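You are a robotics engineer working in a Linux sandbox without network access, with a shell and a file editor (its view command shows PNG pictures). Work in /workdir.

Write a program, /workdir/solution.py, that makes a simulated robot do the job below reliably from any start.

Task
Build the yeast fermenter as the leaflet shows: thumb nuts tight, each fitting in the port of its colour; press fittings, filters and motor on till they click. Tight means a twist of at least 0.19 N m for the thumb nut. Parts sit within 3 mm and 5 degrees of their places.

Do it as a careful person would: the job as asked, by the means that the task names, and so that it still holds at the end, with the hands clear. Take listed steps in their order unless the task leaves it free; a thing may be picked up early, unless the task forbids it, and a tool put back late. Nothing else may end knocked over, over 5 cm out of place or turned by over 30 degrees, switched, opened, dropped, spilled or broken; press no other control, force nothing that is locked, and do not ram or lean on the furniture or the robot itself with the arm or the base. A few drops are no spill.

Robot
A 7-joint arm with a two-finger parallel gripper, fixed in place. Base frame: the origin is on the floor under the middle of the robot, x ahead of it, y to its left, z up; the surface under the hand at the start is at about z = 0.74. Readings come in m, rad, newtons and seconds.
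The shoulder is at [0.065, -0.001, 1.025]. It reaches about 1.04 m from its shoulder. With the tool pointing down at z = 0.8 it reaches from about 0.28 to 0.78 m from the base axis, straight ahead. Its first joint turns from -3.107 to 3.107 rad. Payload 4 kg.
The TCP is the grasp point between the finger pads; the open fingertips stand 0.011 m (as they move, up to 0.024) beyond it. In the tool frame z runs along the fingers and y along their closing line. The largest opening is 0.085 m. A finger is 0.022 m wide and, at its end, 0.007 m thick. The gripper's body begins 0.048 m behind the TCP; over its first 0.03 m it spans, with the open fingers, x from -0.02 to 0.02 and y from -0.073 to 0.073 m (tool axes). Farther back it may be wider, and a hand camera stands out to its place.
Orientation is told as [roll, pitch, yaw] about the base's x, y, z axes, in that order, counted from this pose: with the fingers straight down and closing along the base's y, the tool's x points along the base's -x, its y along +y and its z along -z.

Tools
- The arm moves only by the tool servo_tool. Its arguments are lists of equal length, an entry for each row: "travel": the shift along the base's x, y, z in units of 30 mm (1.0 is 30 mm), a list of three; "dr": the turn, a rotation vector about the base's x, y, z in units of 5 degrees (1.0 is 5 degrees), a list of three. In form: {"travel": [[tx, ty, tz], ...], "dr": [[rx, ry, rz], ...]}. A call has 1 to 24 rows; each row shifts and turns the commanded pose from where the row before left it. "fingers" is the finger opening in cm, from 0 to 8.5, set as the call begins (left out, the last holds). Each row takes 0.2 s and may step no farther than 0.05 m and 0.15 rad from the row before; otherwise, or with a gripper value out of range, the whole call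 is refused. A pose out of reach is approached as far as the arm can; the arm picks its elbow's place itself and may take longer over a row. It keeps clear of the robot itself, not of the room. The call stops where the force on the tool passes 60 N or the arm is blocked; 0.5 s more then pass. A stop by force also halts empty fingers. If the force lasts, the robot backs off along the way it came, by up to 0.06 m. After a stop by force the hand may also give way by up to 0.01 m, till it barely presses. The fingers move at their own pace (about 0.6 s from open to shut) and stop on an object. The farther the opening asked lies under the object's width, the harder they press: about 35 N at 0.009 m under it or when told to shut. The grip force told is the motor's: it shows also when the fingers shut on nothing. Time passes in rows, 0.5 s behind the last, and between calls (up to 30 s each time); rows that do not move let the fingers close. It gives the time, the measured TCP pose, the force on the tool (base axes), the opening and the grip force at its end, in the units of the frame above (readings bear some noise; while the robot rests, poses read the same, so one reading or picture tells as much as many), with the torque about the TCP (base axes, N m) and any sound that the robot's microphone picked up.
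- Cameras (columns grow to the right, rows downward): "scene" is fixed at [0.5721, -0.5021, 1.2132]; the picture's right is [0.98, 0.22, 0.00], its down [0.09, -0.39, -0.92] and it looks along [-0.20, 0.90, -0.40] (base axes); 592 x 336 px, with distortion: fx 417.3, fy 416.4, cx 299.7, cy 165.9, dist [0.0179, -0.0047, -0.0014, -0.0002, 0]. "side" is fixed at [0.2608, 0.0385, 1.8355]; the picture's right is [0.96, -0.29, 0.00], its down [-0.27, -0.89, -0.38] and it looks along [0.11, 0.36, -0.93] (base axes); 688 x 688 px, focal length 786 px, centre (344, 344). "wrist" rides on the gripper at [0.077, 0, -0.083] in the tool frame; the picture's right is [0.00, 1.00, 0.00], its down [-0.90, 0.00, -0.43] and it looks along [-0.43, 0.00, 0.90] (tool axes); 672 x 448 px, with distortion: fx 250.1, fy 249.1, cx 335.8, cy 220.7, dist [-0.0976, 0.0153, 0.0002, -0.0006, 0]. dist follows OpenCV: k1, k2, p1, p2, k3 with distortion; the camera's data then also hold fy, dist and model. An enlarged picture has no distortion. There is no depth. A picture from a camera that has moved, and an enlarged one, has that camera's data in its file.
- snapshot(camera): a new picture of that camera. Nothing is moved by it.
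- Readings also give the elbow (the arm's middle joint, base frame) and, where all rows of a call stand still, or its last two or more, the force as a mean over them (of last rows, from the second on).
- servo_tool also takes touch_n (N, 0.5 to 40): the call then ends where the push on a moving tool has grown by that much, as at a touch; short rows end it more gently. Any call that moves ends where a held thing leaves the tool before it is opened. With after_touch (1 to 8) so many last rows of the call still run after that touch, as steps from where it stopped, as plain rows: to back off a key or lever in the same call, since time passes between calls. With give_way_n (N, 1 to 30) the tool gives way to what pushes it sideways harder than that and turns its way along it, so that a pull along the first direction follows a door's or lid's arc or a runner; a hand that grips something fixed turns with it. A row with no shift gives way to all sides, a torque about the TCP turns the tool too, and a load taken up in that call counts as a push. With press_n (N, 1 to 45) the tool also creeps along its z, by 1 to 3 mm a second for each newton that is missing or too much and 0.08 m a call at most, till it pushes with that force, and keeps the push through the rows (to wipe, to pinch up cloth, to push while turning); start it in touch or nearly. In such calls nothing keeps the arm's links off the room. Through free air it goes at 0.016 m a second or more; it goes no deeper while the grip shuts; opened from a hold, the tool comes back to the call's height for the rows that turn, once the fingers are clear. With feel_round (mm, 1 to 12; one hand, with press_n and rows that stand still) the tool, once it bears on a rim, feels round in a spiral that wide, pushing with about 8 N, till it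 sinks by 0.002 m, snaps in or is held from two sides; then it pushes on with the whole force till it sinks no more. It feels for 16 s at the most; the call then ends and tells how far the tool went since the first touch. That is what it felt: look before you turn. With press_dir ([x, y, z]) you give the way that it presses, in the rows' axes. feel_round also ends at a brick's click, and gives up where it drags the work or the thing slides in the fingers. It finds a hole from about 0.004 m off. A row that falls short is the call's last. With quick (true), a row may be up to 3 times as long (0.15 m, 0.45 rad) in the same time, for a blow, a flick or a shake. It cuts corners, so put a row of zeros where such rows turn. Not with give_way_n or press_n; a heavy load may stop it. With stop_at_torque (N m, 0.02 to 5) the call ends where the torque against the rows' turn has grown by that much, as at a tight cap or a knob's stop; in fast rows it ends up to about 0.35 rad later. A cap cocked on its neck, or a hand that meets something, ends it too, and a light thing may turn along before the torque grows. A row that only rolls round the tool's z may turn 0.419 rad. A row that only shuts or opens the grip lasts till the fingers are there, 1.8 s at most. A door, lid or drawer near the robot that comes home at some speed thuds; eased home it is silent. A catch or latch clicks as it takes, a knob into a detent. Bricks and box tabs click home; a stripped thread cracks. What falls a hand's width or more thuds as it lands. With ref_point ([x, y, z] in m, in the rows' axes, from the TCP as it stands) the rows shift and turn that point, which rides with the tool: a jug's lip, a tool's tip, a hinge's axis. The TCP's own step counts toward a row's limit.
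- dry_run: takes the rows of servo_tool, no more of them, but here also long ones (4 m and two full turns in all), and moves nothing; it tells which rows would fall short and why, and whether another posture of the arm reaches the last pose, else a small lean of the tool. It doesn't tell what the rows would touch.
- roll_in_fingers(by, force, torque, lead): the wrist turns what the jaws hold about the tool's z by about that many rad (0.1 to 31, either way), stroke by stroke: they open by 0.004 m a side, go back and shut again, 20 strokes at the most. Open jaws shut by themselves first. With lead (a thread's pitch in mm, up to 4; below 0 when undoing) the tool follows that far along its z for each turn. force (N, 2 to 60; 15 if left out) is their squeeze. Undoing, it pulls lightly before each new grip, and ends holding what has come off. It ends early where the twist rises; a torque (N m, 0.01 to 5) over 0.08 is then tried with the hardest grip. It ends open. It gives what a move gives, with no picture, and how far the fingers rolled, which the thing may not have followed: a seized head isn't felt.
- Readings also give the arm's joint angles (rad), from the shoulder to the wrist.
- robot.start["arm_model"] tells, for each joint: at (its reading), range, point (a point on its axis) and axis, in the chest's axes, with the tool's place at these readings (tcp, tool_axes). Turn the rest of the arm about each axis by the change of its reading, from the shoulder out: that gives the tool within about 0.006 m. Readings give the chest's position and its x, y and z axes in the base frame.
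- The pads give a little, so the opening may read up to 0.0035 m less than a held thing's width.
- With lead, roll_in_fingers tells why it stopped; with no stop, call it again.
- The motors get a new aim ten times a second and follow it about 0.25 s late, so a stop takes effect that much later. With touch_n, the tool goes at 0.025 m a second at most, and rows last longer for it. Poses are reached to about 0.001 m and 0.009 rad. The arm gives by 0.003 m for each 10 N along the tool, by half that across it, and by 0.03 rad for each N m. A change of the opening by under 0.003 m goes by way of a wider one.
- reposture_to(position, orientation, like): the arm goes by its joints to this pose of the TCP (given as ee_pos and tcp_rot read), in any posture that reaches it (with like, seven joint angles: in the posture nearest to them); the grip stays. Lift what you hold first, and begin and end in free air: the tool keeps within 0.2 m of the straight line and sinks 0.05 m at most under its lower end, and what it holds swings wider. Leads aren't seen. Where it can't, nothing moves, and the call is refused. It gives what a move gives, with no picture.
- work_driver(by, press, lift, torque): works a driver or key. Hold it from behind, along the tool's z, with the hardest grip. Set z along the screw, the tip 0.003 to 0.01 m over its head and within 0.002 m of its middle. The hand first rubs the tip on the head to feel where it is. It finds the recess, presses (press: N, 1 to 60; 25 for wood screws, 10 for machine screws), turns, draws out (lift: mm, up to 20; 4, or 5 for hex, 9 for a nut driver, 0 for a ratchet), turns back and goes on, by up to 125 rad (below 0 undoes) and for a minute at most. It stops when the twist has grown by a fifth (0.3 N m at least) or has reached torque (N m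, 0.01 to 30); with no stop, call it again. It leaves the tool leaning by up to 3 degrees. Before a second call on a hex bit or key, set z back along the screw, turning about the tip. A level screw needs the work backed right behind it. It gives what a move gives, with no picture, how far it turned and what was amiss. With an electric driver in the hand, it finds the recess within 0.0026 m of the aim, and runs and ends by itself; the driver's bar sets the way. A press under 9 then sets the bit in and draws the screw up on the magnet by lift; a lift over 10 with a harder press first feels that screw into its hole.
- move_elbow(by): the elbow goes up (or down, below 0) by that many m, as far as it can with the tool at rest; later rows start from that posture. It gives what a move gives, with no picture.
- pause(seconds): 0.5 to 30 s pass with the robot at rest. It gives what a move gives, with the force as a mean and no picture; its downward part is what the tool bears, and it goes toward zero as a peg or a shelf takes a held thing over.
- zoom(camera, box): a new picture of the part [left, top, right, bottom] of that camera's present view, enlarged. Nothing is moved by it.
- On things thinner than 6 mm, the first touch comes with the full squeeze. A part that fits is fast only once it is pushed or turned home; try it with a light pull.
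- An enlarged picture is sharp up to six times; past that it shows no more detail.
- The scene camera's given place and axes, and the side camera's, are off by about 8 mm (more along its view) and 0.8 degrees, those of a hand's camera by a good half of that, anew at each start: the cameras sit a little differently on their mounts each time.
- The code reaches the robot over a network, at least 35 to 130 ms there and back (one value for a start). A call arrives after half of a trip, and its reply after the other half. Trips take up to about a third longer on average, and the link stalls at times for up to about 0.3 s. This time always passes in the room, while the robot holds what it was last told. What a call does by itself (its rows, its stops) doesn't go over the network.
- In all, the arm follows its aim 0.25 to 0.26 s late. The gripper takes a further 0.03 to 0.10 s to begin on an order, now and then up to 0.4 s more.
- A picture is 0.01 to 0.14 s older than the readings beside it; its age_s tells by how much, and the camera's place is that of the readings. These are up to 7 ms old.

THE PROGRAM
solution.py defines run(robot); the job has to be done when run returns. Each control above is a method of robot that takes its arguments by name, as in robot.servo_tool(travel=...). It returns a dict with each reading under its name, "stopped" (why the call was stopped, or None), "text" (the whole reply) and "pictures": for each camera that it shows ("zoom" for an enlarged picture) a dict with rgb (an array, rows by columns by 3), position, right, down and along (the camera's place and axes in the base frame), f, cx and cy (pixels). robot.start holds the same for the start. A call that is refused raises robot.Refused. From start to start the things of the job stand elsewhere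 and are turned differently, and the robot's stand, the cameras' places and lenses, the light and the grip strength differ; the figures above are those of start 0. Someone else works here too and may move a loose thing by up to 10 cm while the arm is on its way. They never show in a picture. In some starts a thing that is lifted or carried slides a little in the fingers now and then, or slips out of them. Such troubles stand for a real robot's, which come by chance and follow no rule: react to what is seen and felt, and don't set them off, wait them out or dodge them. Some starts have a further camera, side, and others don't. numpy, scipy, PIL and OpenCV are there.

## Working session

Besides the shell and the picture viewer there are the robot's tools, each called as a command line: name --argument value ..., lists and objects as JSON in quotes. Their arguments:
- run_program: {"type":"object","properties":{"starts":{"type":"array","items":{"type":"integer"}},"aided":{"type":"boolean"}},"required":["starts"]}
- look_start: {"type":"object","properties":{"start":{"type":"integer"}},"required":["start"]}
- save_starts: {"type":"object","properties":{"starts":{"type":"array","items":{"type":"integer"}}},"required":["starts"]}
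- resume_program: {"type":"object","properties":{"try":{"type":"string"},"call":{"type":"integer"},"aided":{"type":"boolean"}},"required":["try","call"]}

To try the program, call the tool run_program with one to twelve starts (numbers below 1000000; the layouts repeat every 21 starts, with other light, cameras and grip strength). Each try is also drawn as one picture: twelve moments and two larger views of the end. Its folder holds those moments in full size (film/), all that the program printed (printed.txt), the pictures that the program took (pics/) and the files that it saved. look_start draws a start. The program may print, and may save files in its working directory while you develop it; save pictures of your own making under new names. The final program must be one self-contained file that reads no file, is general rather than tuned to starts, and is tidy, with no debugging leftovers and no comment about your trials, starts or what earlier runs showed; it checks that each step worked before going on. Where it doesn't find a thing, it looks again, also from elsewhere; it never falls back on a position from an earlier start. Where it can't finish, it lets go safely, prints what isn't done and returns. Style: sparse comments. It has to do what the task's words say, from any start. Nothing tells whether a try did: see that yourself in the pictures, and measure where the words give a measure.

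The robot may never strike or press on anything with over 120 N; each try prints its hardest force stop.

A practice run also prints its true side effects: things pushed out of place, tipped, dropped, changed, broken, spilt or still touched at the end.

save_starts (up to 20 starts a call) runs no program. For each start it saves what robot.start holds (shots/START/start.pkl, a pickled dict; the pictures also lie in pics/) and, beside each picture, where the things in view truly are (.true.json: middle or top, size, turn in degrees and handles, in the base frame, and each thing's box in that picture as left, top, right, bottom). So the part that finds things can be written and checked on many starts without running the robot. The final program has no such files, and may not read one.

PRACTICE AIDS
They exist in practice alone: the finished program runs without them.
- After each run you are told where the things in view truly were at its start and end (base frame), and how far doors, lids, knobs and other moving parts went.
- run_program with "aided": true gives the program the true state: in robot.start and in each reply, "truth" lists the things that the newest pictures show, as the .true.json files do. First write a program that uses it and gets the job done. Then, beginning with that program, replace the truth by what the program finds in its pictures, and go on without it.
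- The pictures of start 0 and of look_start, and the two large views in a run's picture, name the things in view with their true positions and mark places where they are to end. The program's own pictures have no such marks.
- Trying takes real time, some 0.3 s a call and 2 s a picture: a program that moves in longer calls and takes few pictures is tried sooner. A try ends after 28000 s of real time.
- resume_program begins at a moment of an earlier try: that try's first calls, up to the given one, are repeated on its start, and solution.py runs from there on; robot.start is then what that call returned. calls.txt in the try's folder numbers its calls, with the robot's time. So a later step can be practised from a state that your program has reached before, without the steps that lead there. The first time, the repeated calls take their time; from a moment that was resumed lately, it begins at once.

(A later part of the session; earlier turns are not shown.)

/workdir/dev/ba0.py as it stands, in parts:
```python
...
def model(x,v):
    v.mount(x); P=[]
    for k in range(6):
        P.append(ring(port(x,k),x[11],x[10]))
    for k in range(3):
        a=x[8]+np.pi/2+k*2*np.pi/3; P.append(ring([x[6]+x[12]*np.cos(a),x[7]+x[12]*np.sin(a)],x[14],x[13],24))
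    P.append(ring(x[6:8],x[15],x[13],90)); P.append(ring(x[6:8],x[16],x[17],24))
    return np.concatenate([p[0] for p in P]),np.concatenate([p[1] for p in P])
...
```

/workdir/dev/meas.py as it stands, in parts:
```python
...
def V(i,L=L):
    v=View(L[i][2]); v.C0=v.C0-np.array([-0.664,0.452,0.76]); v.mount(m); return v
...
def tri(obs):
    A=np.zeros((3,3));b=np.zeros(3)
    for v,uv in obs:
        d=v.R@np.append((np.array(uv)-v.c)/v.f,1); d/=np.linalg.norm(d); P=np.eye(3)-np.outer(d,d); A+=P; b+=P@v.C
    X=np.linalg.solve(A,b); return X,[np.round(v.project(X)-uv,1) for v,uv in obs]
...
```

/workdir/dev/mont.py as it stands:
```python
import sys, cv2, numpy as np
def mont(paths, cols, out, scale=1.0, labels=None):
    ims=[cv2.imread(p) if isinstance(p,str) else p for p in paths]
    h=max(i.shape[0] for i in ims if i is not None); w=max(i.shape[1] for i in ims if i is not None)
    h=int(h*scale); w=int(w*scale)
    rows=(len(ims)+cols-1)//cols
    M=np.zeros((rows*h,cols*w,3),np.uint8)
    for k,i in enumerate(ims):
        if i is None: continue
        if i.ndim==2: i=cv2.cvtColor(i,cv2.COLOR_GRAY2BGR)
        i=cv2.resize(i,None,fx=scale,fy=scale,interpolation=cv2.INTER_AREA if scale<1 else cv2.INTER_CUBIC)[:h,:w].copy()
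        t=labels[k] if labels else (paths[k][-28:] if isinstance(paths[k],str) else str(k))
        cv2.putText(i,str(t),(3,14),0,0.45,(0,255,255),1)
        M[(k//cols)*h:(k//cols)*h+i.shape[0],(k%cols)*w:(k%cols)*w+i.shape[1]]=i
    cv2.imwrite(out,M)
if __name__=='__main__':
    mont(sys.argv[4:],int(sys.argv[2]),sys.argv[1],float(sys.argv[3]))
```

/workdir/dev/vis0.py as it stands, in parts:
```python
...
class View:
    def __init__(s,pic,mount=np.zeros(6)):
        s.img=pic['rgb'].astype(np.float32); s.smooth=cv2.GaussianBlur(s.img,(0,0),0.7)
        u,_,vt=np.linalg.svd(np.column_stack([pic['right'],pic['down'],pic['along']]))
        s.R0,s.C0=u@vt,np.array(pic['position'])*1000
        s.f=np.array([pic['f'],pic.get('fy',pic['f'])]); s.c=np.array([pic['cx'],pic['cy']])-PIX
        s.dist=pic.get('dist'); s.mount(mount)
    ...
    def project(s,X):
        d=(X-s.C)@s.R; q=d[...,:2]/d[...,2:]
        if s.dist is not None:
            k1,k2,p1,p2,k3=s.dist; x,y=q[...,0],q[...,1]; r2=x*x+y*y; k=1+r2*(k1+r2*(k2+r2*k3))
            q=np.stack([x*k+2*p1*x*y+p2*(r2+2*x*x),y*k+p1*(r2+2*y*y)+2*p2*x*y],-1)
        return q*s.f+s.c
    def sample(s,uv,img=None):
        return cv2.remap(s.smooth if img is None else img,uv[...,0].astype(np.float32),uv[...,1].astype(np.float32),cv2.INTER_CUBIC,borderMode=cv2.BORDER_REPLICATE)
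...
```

View /workdir/dev/m1.png

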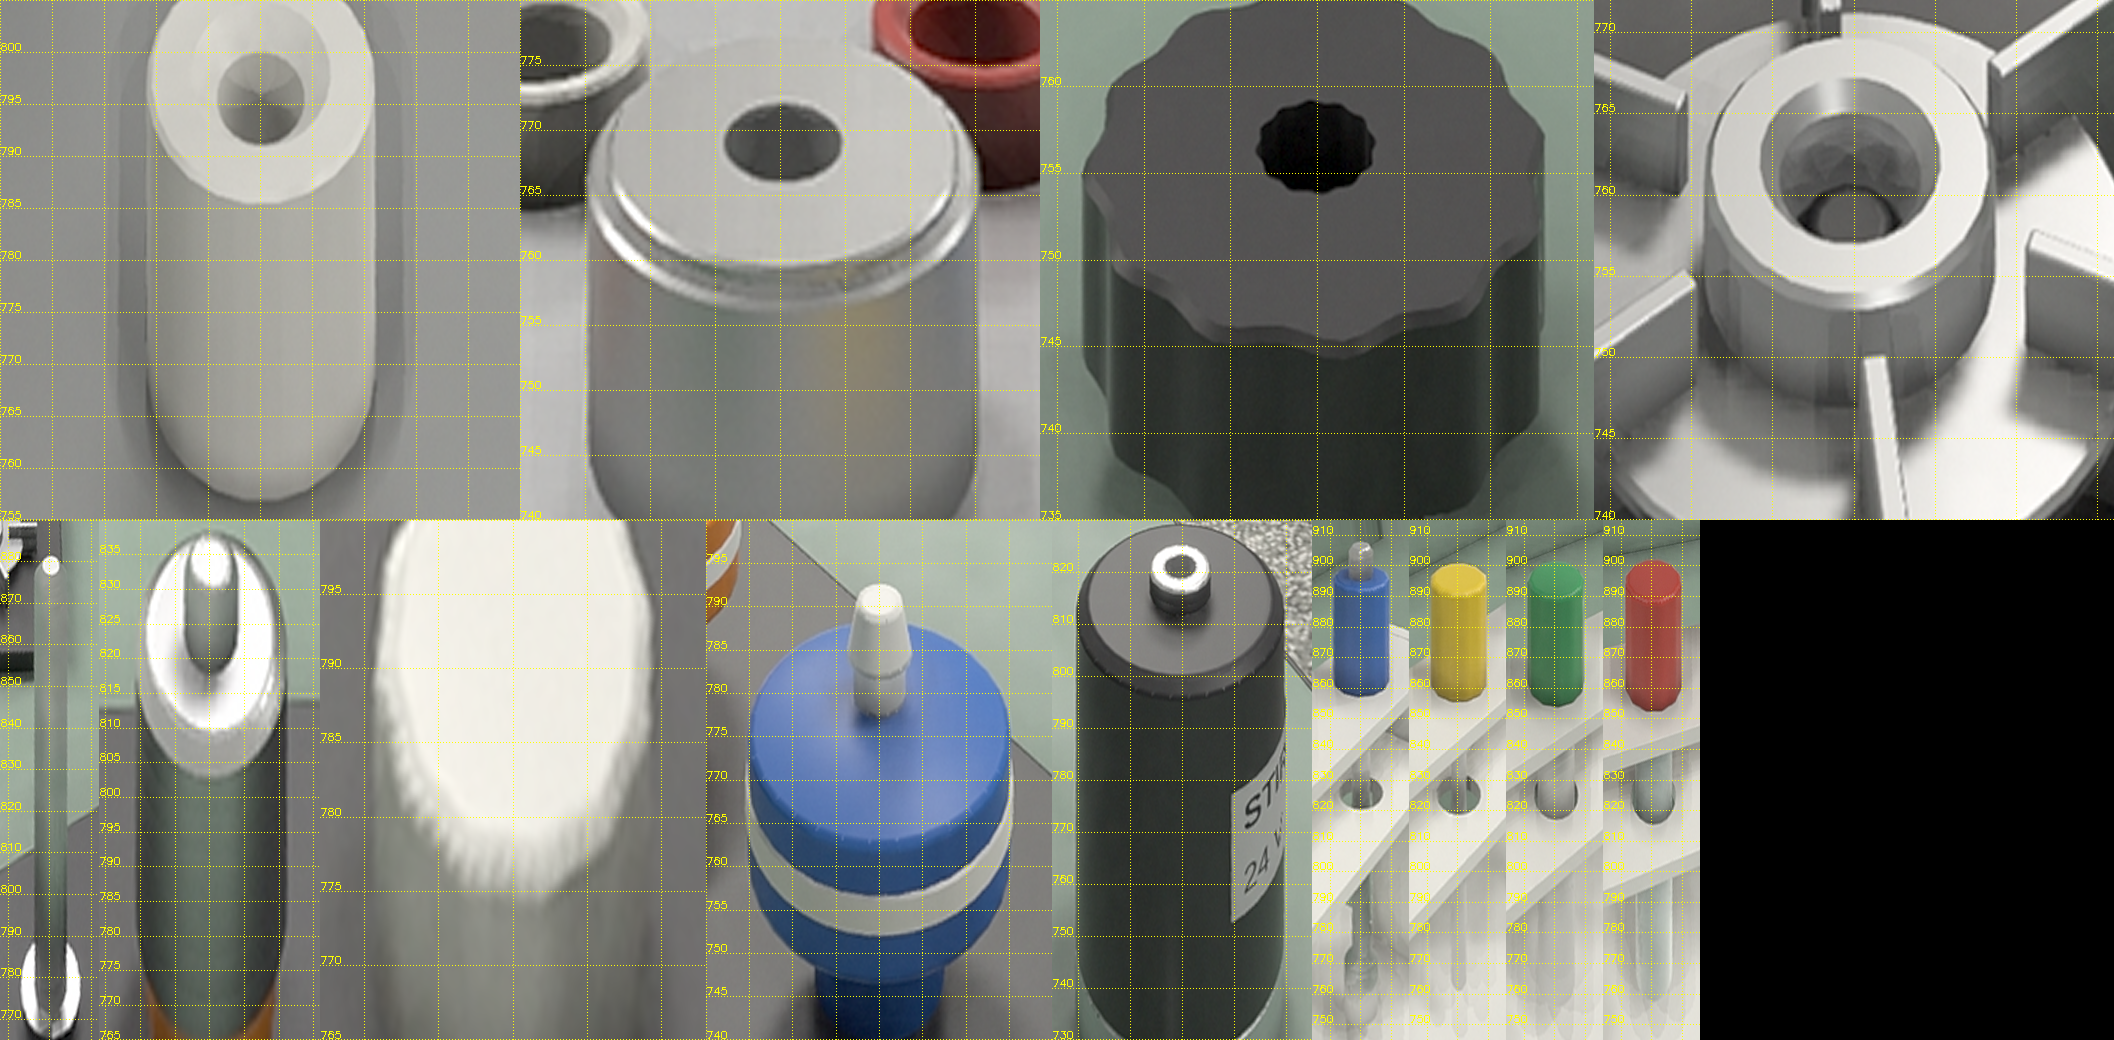

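```bash
cd /workdir; cat > dev/meas3.py <<'E'
from meas import *
o=lambda i,x,y:(V(i),(x-672*((i%12)%3),y-448*((i%12)//3)))
B=np.array([346.8,431.3])
import itertools
def best(lists):
    R=[(np.abs(tri(c)[1]).max(),tri(c)[0]) for c in itertools.product(*lists)]
    for e,X in sorted(R,key=lambda r:r[0])[:3]: print(e,X,np.hypot(*(X[:2]-B)),np.degrees(np.arctan2(*(X[:2]-B)[::-1])))
best([[o(11,1804,1622),o(11,1720,1737),o(11,1528,1686)],[o(13,861,333),o(13,1107,387),o(13,1078,166)]])
best([[o(11,1769,1418),o(11,1712,1581),o(11,1561,1503)],[o(13,906,203),o(13,1081,258),o(13,1051,67)]])
def radial(views,c,r0,r1,z0,z1,mask=None):
    # edge strength over (r,z) for circles about c
    rs=np.arange(r0,r1,0.1); zs=np.arange(z0,z1,0.25); S=np.zeros((len(zs),len(rs)))
    a=np.arange(120)*np.pi/60
    for v in views:
        for i,z in enumerate(zs):
            X=np.stack([c[0]+rs[None]*np.cos(a)[:,None],c[1]+rs[None]*np.sin(a)[:,None],np.full((120,len(rs)),z)],-1)
            P=v.sample(v.project(X)); g=np.linalg.norm(np.gradient(P,axis=1),axis=2); S[i]+=np.sqrt(g).mean(0)
    from scipy.ndimage import maximum_filter
    pk=np.argwhere(S==maximum_filter(S,(9,9))); pk=sorted(pk,key=lambda p:-S[p[0],p[1]])[:6]
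    print([(round(float(rs[j]),1),float(zs[i]),round(float(S[i,j]/len(views)),2)) for i,j in pk])
if __name__=='__main__':
    vs=[V(i) for i in (10,11,13)]
    radial(vs,B,80,100,750,775); radial(vs+[V(12),V(14)],B,45,66,755,775); radial([V(10),V(12),V(14)],B,3,13,785,800)
    print('imp'); radial([V(28),V(29)],(440.3,197.7),3,19,748,765)
    print('motor'); radial([V(33),V(34)],(396.2,105.1),2,22,805,825)
    print('filt'); radial([V(31),V(32)],(583.2,79.8),10,17,760,780); radial([V(31),V(32)],(583.2,79.8),1,5,780,795)
    print('cond'); radial([V(24),V(25)],(550,293.9),1,13,815,838)
    print('plug'); radial([V(24),V(25)],(602.3,277.7),6,11,785,795)
    print('probe'); radial([V(26),V(27)],(605.6,459.6),6,11,890,900)
    print('gasket'); radial([V(18),V(19)],(-19,613),50,68,745,756)
    print('cage'); radial([V(20),V(21)],(120,773),48,58,830,845);radial([V(20),V(21)],(120,773),48,58,738,760)
    print('glass'); radial([V(22),V(23)],(264,624),52,64,855,865)
    L4=pickle.load(open('/workdir/runs/004_start0/log.pkl','rb')); vs=[V(i,L4) for i in range(1,22,2)]+[V(15)]
    print('plate'); c=np.array([120.78,478.06]); radial(vs,c,3,17,760,773); radial(vs,c,60,70,740,752)
    radial(vs,c+40*np.array([np.cos(-.778),np.sin(-.778)]),4,12,750,762); radial(vs,c+77*np.array([np.cos(-.778+np.pi/2),np.sin(-.778+np.pi/2)]),2,14,742,752)
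E
cd dev; python3 meas3.py
```

```text
0.3 [400.94 485.73 901.09] 76.77535434874663 45.15147729764615
0.6 [373.13 359.75 901.12] 76.23668233089104 -69.79835872098083
2.4 [275.42 457.6  899.94] 76.06839652652127 159.77469950099464
0.5 [401.95 486.71 764.03] 78.17930505204647 45.13386109540768
1.3 [373.83 358.91 762.95] 77.27145973400887 -69.52259918784743
1.5 [274.32 457.25 762.01] 76.98636717358865 160.30362104325187
[(89.7, 760.5, 2.54), (89.0, 762.25, 2.48), (92.2, 766.75, 0.78), (96.7, 750.5, 0.72), (92.9, 771.5, 0.7), (80.0, 774.25, 0.67)]
[(50.9, 770.25, 3.09), (60.6, 762.25, 3.05), (55.3, 765.0, 2.07), (58.6, 771.0, 1.51), (56.9, 768.0, 1.47), (53.1, 773.75, 1.37)]
[(4.2, 795.5, 3.85), (11.0, 797.5, 3.65), (6.7, 798.25, 2.23), (3.5, 789.0, 1.92), (3.6, 787.5, 1.91), (11.1, 788.25, 1.72)]
imp
[(5.5, 762.25, 4.85), (4.2, 761.0, 4.7), (8.6, 762.25, 4.69), (17.6, 756.25, 4.62), (8.3, 764.75, 4.13), (4.1, 763.75, 4.12)]
motor
[(2.8, 821.25, 4.67), (5.6, 821.0, 4.6), (2.8, 823.25, 3.75), (5.6, 823.25, 3.49), (4.6, 819.75, 3.44), (2.5, 817.5, 3.42)]
filt
[(14.9, 776.75, 3.29), (15.2, 772.0, 3.16), (15.0, 767.5, 2.78), (14.7, 762.25, 2.26), (11.3, 767.75, 1.16), (11.0, 763.25, 1.11)]
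[(3.7, 786.5, 3.48), (2.3, 791.0, 3.47), (2.6, 792.75, 2.44), (2.8, 780.0, 2.15), (1.8, 787.75, 1.75), (1.0, 783.0, 1.69)]
cond
[(2.5, 834.0, 4.12), (8.8, 824.5, 3.77), (4.2, 824.5, 3.21), (4.1, 831.0, 3.05), (11.0, 822.0, 2.95), (9.3, 819.0, 2.69)]
plug
[(9.1, 791.5, 4.32)]
probe
[(9.1, 895.5, 2.4), (9.4, 891.25, 2.3), (10.9, 898.5, 1.03), (6.0, 898.0, 0.66), (6.0, 890.0, 0.51)]
gasket
[(55.0, 753.5, 3.11), (64.0, 753.0, 2.44), (54.2, 746.0, 1.23), (50.4, 747.0, 1.12), (51.7, 745.75, 1.04), (51.0, 752.0, 1.04)]
cage
[(54.6, 835.25, 3.21), (53.7, 833.75, 2.56), (51.5, 835.75, 2.46), (52.2, 831.75, 1.78), (52.3, 837.25, 1.75), (49.4, 840.0, 1.29)]
[(54.5, 755.0, 2.76), (51.4, 755.75, 2.63), (53.7, 753.25, 2.34), (52.2, 757.75, 1.84), (51.4, 749.0, 1.66), (49.8, 746.0, 1.6)]
glass
[(59.9, 859.75, 1.35), (55.6, 860.0, 1.08), (56.2, 863.25, 0.99), (54.9, 864.0, 0.95), (59.6, 856.25, 0.92), (58.1, 856.25, 0.91)]
plate
[(4.5, 769.25, 4.2), (15.1, 767.25, 2.48), (13.6, 769.0, 2.13), (13.0, 769.5, 2.1), (9.7, 760.75, 0.69), (8.8, 765.75, 0.58)]
[(66.0, 747.25, 3.45), (69.4, 751.75, 0.76), (67.7, 751.0, 0.72), (60.9, 740.0, 0.5), (60.0, 750.75, 0.48), (62.1, 741.0, 0.48)]
[(6.3, 756.0, 3.45), (9.7, 757.5, 3.32), (10.1, 750.75, 2.51), (7.8, 758.25, 2.41), (7.7, 761.75, 2.14)]
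[(3.6, 748.0, 4.53), (11.9, 747.75, 2.12), (7.9, 751.25, 0.4), (8.9, 747.0, 0.39), (7.2, 749.0, 0.39), (6.9, 746.25, 0.39)]
```

```bash
cd /workdir
mkdir -p src; cat > src/a_geo.py <<'E'
"""Builds the yeast fermenter of the leaflet. Lengths are in mm and angles in rad."""
import cv2
import numpy as np
from scipy.spatial.transform import Rotation

BENCH = 740.0
UP = np.array([0.0, 0.0, 1.0])
FINGERS_DOWN = np.diag([-1.0, 1.0, -1.0])


class Trouble(Exception):
    """A step did not work."""


# ---------------------------------------------------------------- geometry

def spin(vector):
    return Rotation.from_rotvec(vector).as_matrix()


def turn(angle):
    return spin([0.0, 0.0, angle])


def twist(matrix):
    return Rotation.from_matrix(matrix).as_rotvec()


def wrap(angle):
    return (angle + np.pi) % (2 * np.pi) - np.pi


def unit(vector):
    return vector / (np.linalg.norm(vector, axis=-1, keepdims=True) + 1e-12)


def polar(radius, angle, z=0.0):
    return np.stack(np.broadcast_arrays(radius * np.cos(angle), radius * np.sin(angle), z), -1)


def bearing(vector):
    return np.arctan2(vector[1], vector[0])


def gap(a, b):
    return float(np.hypot(a[0] - b[0], a[1] - b[1]))


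class Pose:
    def __init__(self, p=(0.0, 0.0, 0.0), R=None):
        self.p = np.array(p, float)
        self.R = np.eye(3) if R is None else R

    def __matmul__(self, other):
        return Pose(self(other.p), self.R @ other.R)

    def __call__(self, points):
        return np.asarray(points, float) @ self.R.T + self.p

    def inv(self):
        return Pose(-self.R.T @ self.p, self.R.T)

    def shifted(self, by):
        return Pose(self.p + by, self.R)

    def raised(self, by):
        return self.shifted(by * UP)

    def turned(self, vector, about):
        R = spin(vector)
        return Pose(R @ (self.p - about) + about, R @ self.R)

    @property
    def yaw(self):
        return bearing(self.R[:, 1]) - np.pi / 2

    @property
    def lean(self):
        return float(np.arccos(np.clip(self.R[2, 2], -1, 1)))


def hand_axes(yaw, tilt=0.0):
    """Closing line level; a positive tilt points the fingers toward the camera's side."""
    return turn(yaw) @ spin([0.0, tilt, 0.0]) @ FINGERS_DOWN


E
cat > src/b_models.py <<'E'
# ---------------------------------------------------------------- shapes of the parts

class Round:
    """A solid of revolution, from the (radius, height) corners of its section."""
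    CELL = 0.2

    def __init__(self, corners, at=(0.0, 0.0, 0.0), clear=False):
        self.corners, self.at = np.array(corners, float), np.array(at, float)
        self.low = self.corners[:, 1].min()
        cells = (self.corners - [0, self.low]) / self.CELL + [0, 2]
        solid = np.zeros((int(cells[:, 1].max()) + 4, int(cells[:, 0].max()) + 4), np.uint8)
        if not clear:
            cv2.fillPoly(solid, [np.round(cells).astype(np.int32)], 1)
        self.solid = cv2.erode(solid, np.ones((4, 4), np.uint8), anchor=(1, 1)) > 0

    def holds(self, points):
        q = points - self.at
        row = np.clip((q[..., 2] - self.low) / self.CELL + 2.5, 0, self.solid.shape[0] - 1)
        col = np.minimum(np.hypot(q[..., 0], q[..., 1]) / self.CELL + 0.5, self.solid.shape[1] - 1)
        return self.solid[row.astype(int), col.astype(int)]

    def edges(self, eye, step):
        eye = eye - self.at
        for (r, z), (r2, z2) in zip(self.corners, np.roll(self.corners, -1, 0)):
            if r > 0:
                count = int(np.clip(2 * np.pi * r / step, 16, 150))
                around = np.arange(count) * 2 * np.pi / count
                yield polar(r, around, z) + self.at, polar(1.0, around + np.pi / 2)
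            if min(r, r2) > 0 and abs(z2 - z) > 2:
                cosine = (r + (r2 - r) / (z2 - z) * (eye[2] - z)) / (np.hypot(*eye[:2]) + 1e-9)
                for side in (-1, 1) if abs(cosine) < 1 else ():
                    angle = bearing(eye) + side * np.arccos(cosine)
                    yield straight(polar(r, angle, z) + self.at, polar(r2, angle, z2) + self.at, step)


def straight(a, b, step):
    count = int(np.ceil(np.linalg.norm(b - a) / step))
    points = a + np.outer((np.arange(count) + 0.5) / count, b - a)
    return points, np.tile(unit(b - a), (count, 1))


class Model:
    """Round solids and loose straight edges; z = 0 is the underside."""

    def __init__(self, *rounds, lines=(), step=1.0):
        self.rounds, self.lines, self.step = rounds, lines, step
        self.height = max([r.corners[:, 1].max() + r.at[2] for r in rounds] + [a[2] for a, _ in lines])
        self.radius = max([r.corners[:, 0].max() + np.hypot(*r.at[:2]) for r in rounds]
                          + [np.hypot(*b[:2]) for _, b in lines])

    def holds(self, points):
        return np.any([r.holds(points) for r in self.rounds], 0)

    def edges(self, eye):
        found = [edge for r in self.rounds for edge in r.edges(eye, self.step)]
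        found += [straight(a, b, self.step) for a, b in self.lines]
        points, tangents = (np.concatenate(part) for part in zip(*found))
        seen = ~self.holds(sight_lines(points, eye)).any(1)
        return points[seen], tangents[seen]


def sight_lines(points, eye):
    return points[:, None] + unit(eye - points)[:, None] * np.geomspace(0.6, 130, 44)[:, None]


def solid(*corners, at=(0.0, 0.0, 0.0)):
    return Round([(0, corners[0][1]), *corners, (0, corners[-1][1])], at)


def fins(count, inner, outer, thickness, z):
    return [(turn(a) @ [inner, y, z], turn(a) @ [outer, y, z])
            for a in np.arange(count) * 2 * np.pi / count for y in (-thickness / 2, thickness / 2)]


def head(z):
    return [(9.1, z), (9.1, z + 33), (8.2, z + 34)]


def nipple(z):
    return [(4, z), (4, z + 7), (2.5, z + 10)]


STUDS = polar(77.0, np.radians([90, 205, 335]))
COLOURS = ("orange", "green", "yellow", "blue", "red", "white")
PORTS = dict(zip(COLOURS, polar(40.0, np.radians(60 * np.arange(6)), 18.0)))

BASE = Model(
    solid((90, 5), (90, 21), (89, 22), (60.5, 22.2), (55.3, 22.4), (55.3, 25), (51, 30)),
    Round([(11, 30), (11, 57.5), (6.7, 57.5), (4.2, 55), (4.2, 30)]),
    *[solid((4, 22), (4, 144), (3, 144), (3, 160), (2.2, 161), at=stud) for stud in STUDS], step=2.0)
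PLATE = Model(
    Round([(4.5, 0), (66, 0), (66, 7.5), (15, 8), (15, 27.3), (13.5, 29.1), (4.5, 29.2)]),
    *[Round([(9.7, 8), (9.7, 17.7), (7.8, 18), (6.3, 16.3), (6.3, 8)], port * [1, 1, 0]) for port in PORTS.values()],
    *[Round([(3.6, 8), (3.6, 7.9)], stud) for stud in STUDS], step=1.5)
SHAFT = Model(solid((2.5, 0), (4, 2), (4, 28), (7, 28), (7, 34), (4, 34), (4, 131), (2.3, 135)), step=1.5)
IMPELLER = Model(
    Round([(4.2, 0), (8.6, 0), (8.6, 6), (17.5, 6), (17.5, 8), (8.6, 8), (8.6, 14), (5.5, 14), (4.2, 12.7)]),
    lines=fins(6, 11.5, 24, 1.5, 14))
SPACER = Model(Round([(4.2, 0), (8, 0), (8, 28), (5.6, 28), (4.2, 26.6)]))
GLASS = Model(Round([(55.8, 0), (60, 0), (60, 120), (55.8, 120)], clear=True), step=2.5)
CAGE = Model(*[Round([(51.5, z), (54.5, z), (54.5, z + 10), (51.5, z + 10)]) for z in (5.5, 85.5)],
             lines=fins(4, 45, 54, 2, 100), step=2.5)
GASKET = Model(Round([(60.5, 0), (64.3, 0), (64.3, 12), (55, 12), (55, 9), (60.5, 9)]), step=2.5)
NUT = Model(Round([(3.2, 0), (6.5, 0), (6.5, 5.5), (12.7, 5.5), (12.7, 16.5), (3.2, 16.5)]))
PROBE = Model(solid((4, 0), (6, 3), (6, 100), *head(100)), step=1.5)
THIN_PROBE = Model(solid((1.5, 0), (2, 2), (2, 66), (6, 78), (6, 100), *head(100)), step=1.5)
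SPARGER = Model(solid((5, 0), (5, 14), (3, 16), (3, 76), (6, 88), (6, 110), *head(110), *nipple(144)), step=1.5)
CONDENSER = Model(solid((4.5, 0), (6, 2), (6, 22), (9, 22), (9, 32), (11, 34), (11, 72), (8.8, 74.3), *nipple(74.3)))
PLUG = Model(solid((4.5, 0), (6, 2), (6, 16), (9.1, 16), (9.1, 34), (8.2, 35)))
FILTER = Model(solid((7.5, 0), (7.5, 13), (15, 14.5), (15, 19.5), (15, 24), (15, 28.7), (3, 31), (3, 37), (3.7, 38.5), (2.3, 43)))
MOTOR = Model(Round([(15.3, 0), (20, 0), (20, 14), (20, 73), (18, 75.5), (5.8, 75.5), (5.8, 81), (2.8, 81),
                     (2.8, 70), (0, 70), (0, 14), (15.3, 14)]))


E
cat > src/c_vision.py <<'E'
# ---------------------------------------------------------------- pictures

CAMERA = Pose([76.8, 0.0, -83.06], spin([0.0, np.radians(-25.5), 0.0]) @ turn(np.pi / 2))


def fingertips(opening):
    """How far the fingertips stand beyond the TCP."""
    return np.sqrt(57.15 ** 2 - (opening / 2 - 5.5) ** 2) - 33.0


def in_hand_body(points, opening):
    x, y, back = abs(points[..., 0]), abs(points[..., 1]) - opening / 2, fingertips(opening) - points[..., 2]
    pads = (x < 12) & (y > -0.4) & (y < 15) & (back > -1)
    links = (x < 21) & (y > -1.5 - 0.6 * np.maximum(back - 40, 0) * (opening > 20)) & (back > 36)
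    links &= (y < 24 + 1.3 * (back - 36)) & (y + opening / 2 < 78)
    return pads | links | ((x < 22) & (y + opening / 2 < 45) & (points[..., 2] < -46))


class Lens:
    def __init__(self, picture):
        self.focal = np.array([picture["f"], picture.get("fy", picture["f"])])
        self.centre = np.array([picture["cx"], picture["cy"]]) - 0.5
        self.dist = picture.get("dist")
        self.size = np.array(picture["rgb"].shape[1::-1])

    def project(self, points):
        q = points[..., :2] / np.maximum(points[..., 2:], 1e-3)
        if self.dist is not None:
            k1, k2, p1, p2, k3 = self.dist
            x, y = np.moveaxis(np.clip(q, -50, 50), -1, 0)
            r2 = x * x + y * y
            k = 1 + r2 * (k1 + r2 * (k2 + r2 * k3))
            q = np.stack([x * k + 2 * p1 * x * y + p2 * (r2 + 2 * x * x),
                          y * k + p1 * (r2 + 2 * y * y) + 2 * p2 * x * y], -1)
        return q * self.focal + self.centre

    def shows(self, pixels, border=3):
        return ((pixels > border) & (pixels < self.size - 1 - border)).all(-1)


def told_pose(picture):
    u, _, vt = np.linalg.svd(np.column_stack([picture["right"], picture["down"], picture["along"]]))
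    return Pose(np.array(picture["position"]) * 1000, u @ vt)


def sample(image, pixels, how=cv2.INTER_LINEAR):
    pixels = np.clip(pixels, -9, 9999).astype(np.float32)
    return cv2.remap(image, pixels, None, how, borderMode=cv2.BORDER_CONSTANT)


def edge_directions(image, floor):
    """Doubled-angle direction of the colour gradient, of length near 1 on any clear edge."""
    gx, gy = (cv2.Sobel(image, cv2.CV_32F, *order, scale=1 / 8) for order in ((1, 0), (0, 1)))
    xx, yy, xy = (gx * gx).sum(2), (gy * gy).sum(2), (gx * gy).sum(2)
    return np.dstack([xx - yy, 2 * xy]) / (xx + yy + floor ** 2)[..., None]


class View:
    """A wrist picture, with the hand's pose and the camera's place on the hand."""

    def __init__(self, picture, hand, mount, opening):
        self.lens, self.hand, self.opening = Lens(picture), hand, opening
        self.image = cv2.GaussianBlur(picture["rgb"].astype(np.float32), (0, 0), 0.7)
        self.directions = None
        self.mount(mount)

    def mount(self, mount):
        self.camera = self.hand @ mount
        self.to_camera = self.camera.inv()

    def project(self, points):
        return self.lens.project(self.to_camera(points))

    def scale(self, point):
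        return self.lens.focal[0] / max(self.to_camera(point)[2], 20.0)

    def outline(self, model, pose, hiding=()):
        """The model's edges that this view should show, in the model's axes."""
        points, tangents = model.edges(pose.inv()(self.camera.p))
        rays = sight_lines(pose(points), self.camera.p)
        seen = self.lens.shows(self.project(pose(points))) & ~in_hand_body(self.hand.inv()(rays), self.opening).any(1)
        for other, place in hiding:
            seen &= ~other.holds(place.inv()(rays)).any(1)
        return points[seen], tangents[seen]

    def normals(self, points, tangents):
        pixels = self.project(points)
        along = unit(self.project(points + 0.05 * tangents) - pixels)
        return pixels, np.stack([-along[..., 1], along[..., 0]], -1)

    def agreement(self, points, tangents, blur):
        """For each row of points, how well edges run where and as they should."""
        if self.directions is None:
            self.directions = edge_directions(self.image, 2.0)
        pixels, n = self.normals(points, tangents)
        seen = sample(cv2.GaussianBlur(self.directions, (0, 0), max(blur, 0.5)), pixels)
        return (seen[..., 0] * (n[..., 0] ** 2 - n[..., 1] ** 2) + seen[..., 1] * 2 * n[..., 0] * n[..., 1]).sum(-1)

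    def snap(self, points, tangents, reach):
        """The nearest strong edge across each point: pixels, normals and weights."""
        pixels, n = self.normals(points, tangents)
        along = np.stack([n[:, 1], -n[:, 0]], 1)
        steps = np.arange(-np.ceil(1.5 * reach) - 1, np.ceil(1.5 * reach) + 1.1, 0.5)
        across = pixels[:, None] + n[:, None] * steps[:, None]
        colours = sum(sample(self.image, across + along[:, None] * k, cv2.INTER_CUBIC) for k in (-1.5, 0, 1.5)) / 3
        slope, steps = np.linalg.norm(colours[:, 2:] - colours[:, :-2], axis=2), steps[1:-1]
        peak = np.zeros(slope.shape, bool)
        peak[:, 1:-1] = (slope[:, 1:-1] >= slope[:, 2:]) & (slope[:, 1:-1] > slope[:, :-2])
        peak &= self.lens.shows(across[:, 1:-1], 2)
        best = (peak * np.sqrt(slope) * np.exp(-0.5 * (steps / reach) ** 2)).argmax(1).clip(1, len(steps) - 2)
        rows = np.arange(len(best))
        before, top, after = (slope[rows, best + k] for k in (-1, 0, 1))
        offset = steps[best] + 0.25 * (before - after) / np.minimum(before - 2 * top + after, -1e-6)
        found = peak[rows, best]
        return pixels + n * np.where(found, offset, 0)[:, None], n, found * np.clip((top - 1.0) / 3, 0, 1)


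def settle(residuals, x, weights, tolerance):
    """Robust least squares; x is in units of its prior spread."""
    for _ in range(3):
        r = residuals(x)
        J = np.stack([(residuals(x + 1e-3 * e) - r) / 1e-3 for e in np.eye(len(x))], 1)
        w = weights / (1 + (r / tolerance) ** 2) ** 2
        x = x - np.linalg.solve(J.T @ (J * w[:, None]) + np.eye(len(x)), J.T @ (w * r) + x)
    return x


class Freedom:
    """How far a pose may be off: shifts and turns in the given axes, about a pivot."""

    def __init__(self, pose, spread, axes=np.eye(3), pivot=None):
        self.pose, self.spread, self.axes = pose, np.array(spread, float), axes
        self.pivot = pose.p if pivot is None else pivot

    def at(self, change):
        return self.pose.turned(self.axes @ change[3:], self.pivot).shifted(self.axes @ change[:3])

    def best_changes(self, views, model, changes, blur, hiding, count):
        R = spin(changes[:, 3:] @ self.axes.T)
        origins = R @ (self.pose.p - self.pivot) + self.pivot + changes[:, :3] @ self.axes.T
        R = np.swapaxes(R @ self.pose.R, 1, 2)
        score = np.zeros(len(changes))
        for view in views:
            points, tangents = view.outline(model, self.pose, hiding)
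            some = slice(None, None, 1 + len(points) // 300)
            if len(points):
                score += view.agreement(points[some] @ R + origins[:, None], tangents[some] @ R,
                                        blur * view.scale(self.pose(points.mean(0))))
        best = []
        for _ in range(count):
            best.append(changes[score.argmax()])
            score[(abs(changes - best[-1]) * np.repeat([1, 0.4 * model.height + model.radius], 3)).max(1) < 3.5 * blur] = -1e9
        return best


def grid(*ranges):
    """All combinations of changes, from a (reach, step) or None for each of the six freedoms."""
    axes = [np.zeros(1) if r is None else np.arange(-int(r[0] / r[1]), int(r[0] / r[1]) + 1) * r[1] for r in ranges]
    return np.stack(np.meshgrid(*axes, indexing="ij"), -1).reshape(-1, 6)


def refine(views, model, freedom, change, hiding=(), reaches=(1.2, 0.7, 0.4, 0.3)):
    """Pulls the model onto the edges; gives its pose and the share of its edges that are there."""
    x = change / np.maximum(freedom.spread, 1e-9)
    shown = [(view, *view.outline(model, freedom.at(change), hiding)) for view in views]
    shown = [(view, points, tangents) for view, points, tangents in shown if len(points) > 15]
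    if not shown:
        return freedom.pose, 0.0
    scales = [view.scale(freedom.at(change)(points.mean(0))) for view, points, _ in shown]
    for reach in reaches:
        pose = freedom.at(x * freedom.spread)
        snapped = [view.snap(pose(points), tangents @ pose.R.T, max(reach * scale, 1.2))
                   for (view, points, tangents), scale in zip(shown, scales)]

        def residuals(x):
            moved = freedom.at(x * freedom.spread)
            return np.concatenate([((view.project(moved(points)) - pixels) * n).sum(1) / max(0.3 * scale, 1.0)
                                   for (view, points, _), (pixels, n, _), scale in zip(shown, snapped, scales)])

        weights = np.concatenate([w for _, _, w in snapped])
        x = settle(residuals, x, weights, max(reach / 0.3, 1.0))
    return freedom.at(x * freedom.spread), float(np.mean(weights * (abs(residuals(x)) < 0.9)))


def fit(views, model, freedom, changes=None, blur=0.6, hiding=()):
    starts = [np.zeros(6)] if changes is None else freedom.best_changes(views, model, changes, blur, hiding, 3)
    return max((refine(views, model, freedom, start, hiding) for start in starts), key=lambda found: found[1])


def calibrate(views, model, pose, mount):
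    """The camera's place on the hand, from several views of one still thing."""
    spread = np.array([5, 5, 5, 0.01, 0.01, 0.01, 5, 5, 0.5, 0, 0, 0.05])
    freedom = Freedom(pose, spread[6:])

    def apply(x):
        change = x * spread
        moved = mount @ Pose(change[:3], spin(change[3:6]))
        for view in views:
            view.mount(moved)
        return moved, freedom.at(change[6:])

    # Each view is matched by itself first, since the camera's error displaces the thing differently in each.
    x, snapped, shown = np.zeros(12), [], []
    for view in views:
        alone = Freedom(pose, [6, 6, 5, 0.02, 0.02, 0.05])
        seen, _ = fit([view], model, alone, grid((10, 1), (10, 1), (4, 4), None, None, (0.06, 0.03)), 0.9)
        shown.append(view.outline(model, seen))
        snapped.append(view.snap(seen(shown[-1][0]), shown[-1][1] @ seen.R.T, 1.5))

    def residuals(x):
        seen = apply(x)[1]
        return np.concatenate([((view.project(seen(points)) - pixels) * n).sum(1)
                               for view, (points, _), (pixels, n, _) in zip(views, shown, snapped)])

    for tolerance in (50, 6, 2, 1, 1):
        weights = np.concatenate([w for _, _, w in snapped])
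        x = settle(residuals, x, weights, tolerance)
        moved, seen = apply(x)
        if tolerance <= 2:
            snapped = [view.snap(seen(points), tangents @ seen.R.T, 1.3) for view, (points, tangents) in zip(views, shown)]
    still = Freedom(seen, np.zeros(6))
    return moved, seen, min(refine([view], model, still, np.zeros(6), reaches=(0.3,))[1] for view in views)


E
cat > dev/t1.py <<'E'
import sys,pickle,time; sys.path.insert(0,'/workdir/dev')
for f in ('a_geo','b_models','c_vision'): exec(open(f'/workdir/src/{f}.py').read())
from mont import mont
np.set_printoptions(precision=2,suppress=True,linewidth=200)
bias=np.array([-0.664,0.452,0.76])
def mk(l,m): return View(l[2],told_pose(l[2]).shifted(-bias)@CAMERA.inv(),m,l[1]['grip_width']*1000)
def overlay(v,model,pose,hiding=()):
    im=(255*(v.image.clip(0,255)/255)**0.8).astype(np.uint8)[...,::-1].copy(); P,T=v.outline(model,pose,hiding)
    if len(P):
        sc=v.scale(pose(P.mean(0))); px,n,w=v.snap(pose(P),T@pose.R.T,max(1.2,0.3*sc)); uv=v.project(pose(P)); ok=(abs(((uv-px)*n).sum(1))<0.9*max(1,0.3*sc))&(w>0.4)
        for u,o in zip(uv,ok): cv2.circle(im,tuple(np.round(u*16).astype(int)),14,(255,255,0) if o else (255,0,255),-1,cv2.LINE_AA,4)
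    return im
if __name__=='__main__':
  print(CAMERA.R)
  L4=[l for l in pickle.load(open('/workdir/runs/004_start0/log.pkl','rb')) if l[0]=='platez']; L=pickle.load(open('/workdir/runs/005_start0/log.pkl','rb'))
  for sel in (range(11),(0,4,8,10),(0,6,9),(1,6,8,10),(0,3,6)):
    t=time.time(); m,p,q=calibrate([mk(L4[i],CAMERA) for i in sel],PLATE,Pose([123,475,740],turn(-.75)),CAMERA); d=CAMERA.inv()@m
    print(d.p,twist(d.R)*1000,p.p,np.degrees(p.yaw),q,time.time()-t)
    if len(sel)==11: M=m; PP=p
  pickle.dump((M.p,M.R),open('/workdir/dev/M0.pkl','wb'))
  ims=[overlay(mk(L[15],M),PLATE,PP)]
  for name,idx,p,yaw in [('BASE',(10,11,13),(346,431,740),-45),('NUT',(16,17),(218,370,740),0),('GASKET',(18,19),(-19,613,740),0),('CAGE',(20,21),(120,773,740),-152),('GLASS',(22,23),(264,624,740),0),('SHAFT',(24,25),(497,311,744),0),('CONDENSER',(24,25),(549,294,750),0),('PLUG',(24,25),(602,277,756),0),('IMPELLER',(28,29),(440,197,748),-40),('SPACER',(30,),(548,108,748),0),('FILTER',(31,32),(583,80,748),0),('MOTOR',(33,34),(396,105,740),0),('PROBE',(26,27),(606,459,762),0)]:
    vs=[mk(L[i],M) for i in idx]; model=globals()[name]; fr=Freedom(Pose(np.array(p)+[3,-2,0],turn(np.radians(yaw))),[5,5,1,0,0,.1 if name in('BASE','CAGE','IMPELLER') else 0])
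    t=time.time(); G=grid((8,1),(8,1),None,None,None,None); P,q=fit(vs,model,fr,G); t=time.time()-t
    fr.spread[2]=0.1
    print(name,P.p,round(np.degrees(P.yaw),2),round(q,2),round(t,2),[(a.p[:2]-P.p[:2],round(b,2)) for a,b in [fit([v],model,fr,G) for v in vs]])
    if name not in('SPACER','PROBE'): ims.append(overlay(vs[1],model,P))
  mont(ims,3,'/workdir/dev/m1.png',1.0)
E
python3 dev/t1.py
```

```text
[[ 0.   -0.9  -0.43]
 [ 1.    0.    0.  ]
 [ 0.   -0.43  0.9 ]]
[ 1.97  1.74 -1.65] [ 3.99 -3.08  7.19] [120.81 478.07 740.14] -44.535949249137694 0.7976729273796082 14.310334205627441
[ 1.33  2.26 -1.91] [5.75 1.76 1.87] [120.93 478.05 740.45] -44.14917908507586 0.8175370097160339 5.2523193359375
[ 1.72  2.13 -1.87] [ 5.44 -1.13  3.76] [120.81 477.96 740.37] -44.325655890033865 0.8803663849830627 3.119649648666382
[ 0.76  2.19 -1.91] [5.6  3.84 2.73] [120.87 477.98 740.45] -44.15512883334585 0.8487684726715088 6.081385850906372
[ 1.64  1.17 -1.69] [ 1.5  -0.52  2.95] [120.82 477.97 739.99] -44.26124814690354 0.8826946020126343 3.9298524856567383
BASE [346.83 431.21 739.9 ] -44.82 0.75 1.08 [(array([-0.06, -0.41]), 0.76), (array([-0.15,  0.22]), 0.82), (array([0.13, 0.04]), 0.82)]
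NUT [218.68 370.69 740.01] 0.0 0.78 0.26 [(array([0.04, 0.04]), 0.71), (array([ 0.  , -0.04]), 0.9)]
GASKET [-18.86 612.92 741.43] 0.0 0.57 0.23 [(array([-0.21, -0.05]), 0.51), (array([-0.15, -0.41]), 0.47)]
CAGE [119.86 773.29 739.87] -151.91 0.65 0.31 [(array([-0.24, -0.17]), 0.71), (array([0.04, 0.05]), 0.72)]
GLASS [264.27 624.69 739.82] 0.0 0.58 0.28 [(array([-0.01, -0.13]), 0.65), (array([-0.38,  0.22]), 0.56)]
SHAFT [497.53 310.44 744.86] 0.0 0.84 0.18 [(array([-0.42,  0.05]), 0.89), (array([-0.3, -0.4]), 0.78)]
CONDENSER [549.84 294.09 750.32] 0.0 0.83 0.2 [(array([-0.17,  0.09]), 0.91), (array([ 0.05, -0.23]), 0.79)]
PLUG [601.98 277.91 758.2 ] 0.0 0.69 0.16 [(array([ 0.21, -0.15]), 0.88), (array([ 0.37, -1.32]), 0.58)]
IMPELLER [440.31 197.61 747.99] -39.37 0.77 0.28 [(array([-0.09, -0.1 ]), 0.96), (array([0.21, 0.2 ]), 0.79)]
SPACER [548.02 108.2  747.7 ] 0.0 0.97 0.08 [(array([ 0., -0.]), 0.97)]
FILTER [583.19  79.93 748.08] 0.0 0.85 0.23 [(array([-0.12, -0.15]), 0.81), (array([ 0.05, -0.12]), 0.87)]
MOTOR [396.54 105.02 740.71] 0.0 0.6 0.26 [(array([-0.75, -0.02]), 0.89), (array([-0.01,  0.48]), 0.71)]
PROBE [605.73 459.38 762.43] 0.0 0.66 0.16 [(array([ 0.03, -0.07]), 0.84), (array([0.57, 0.32]), 0.63)]
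```

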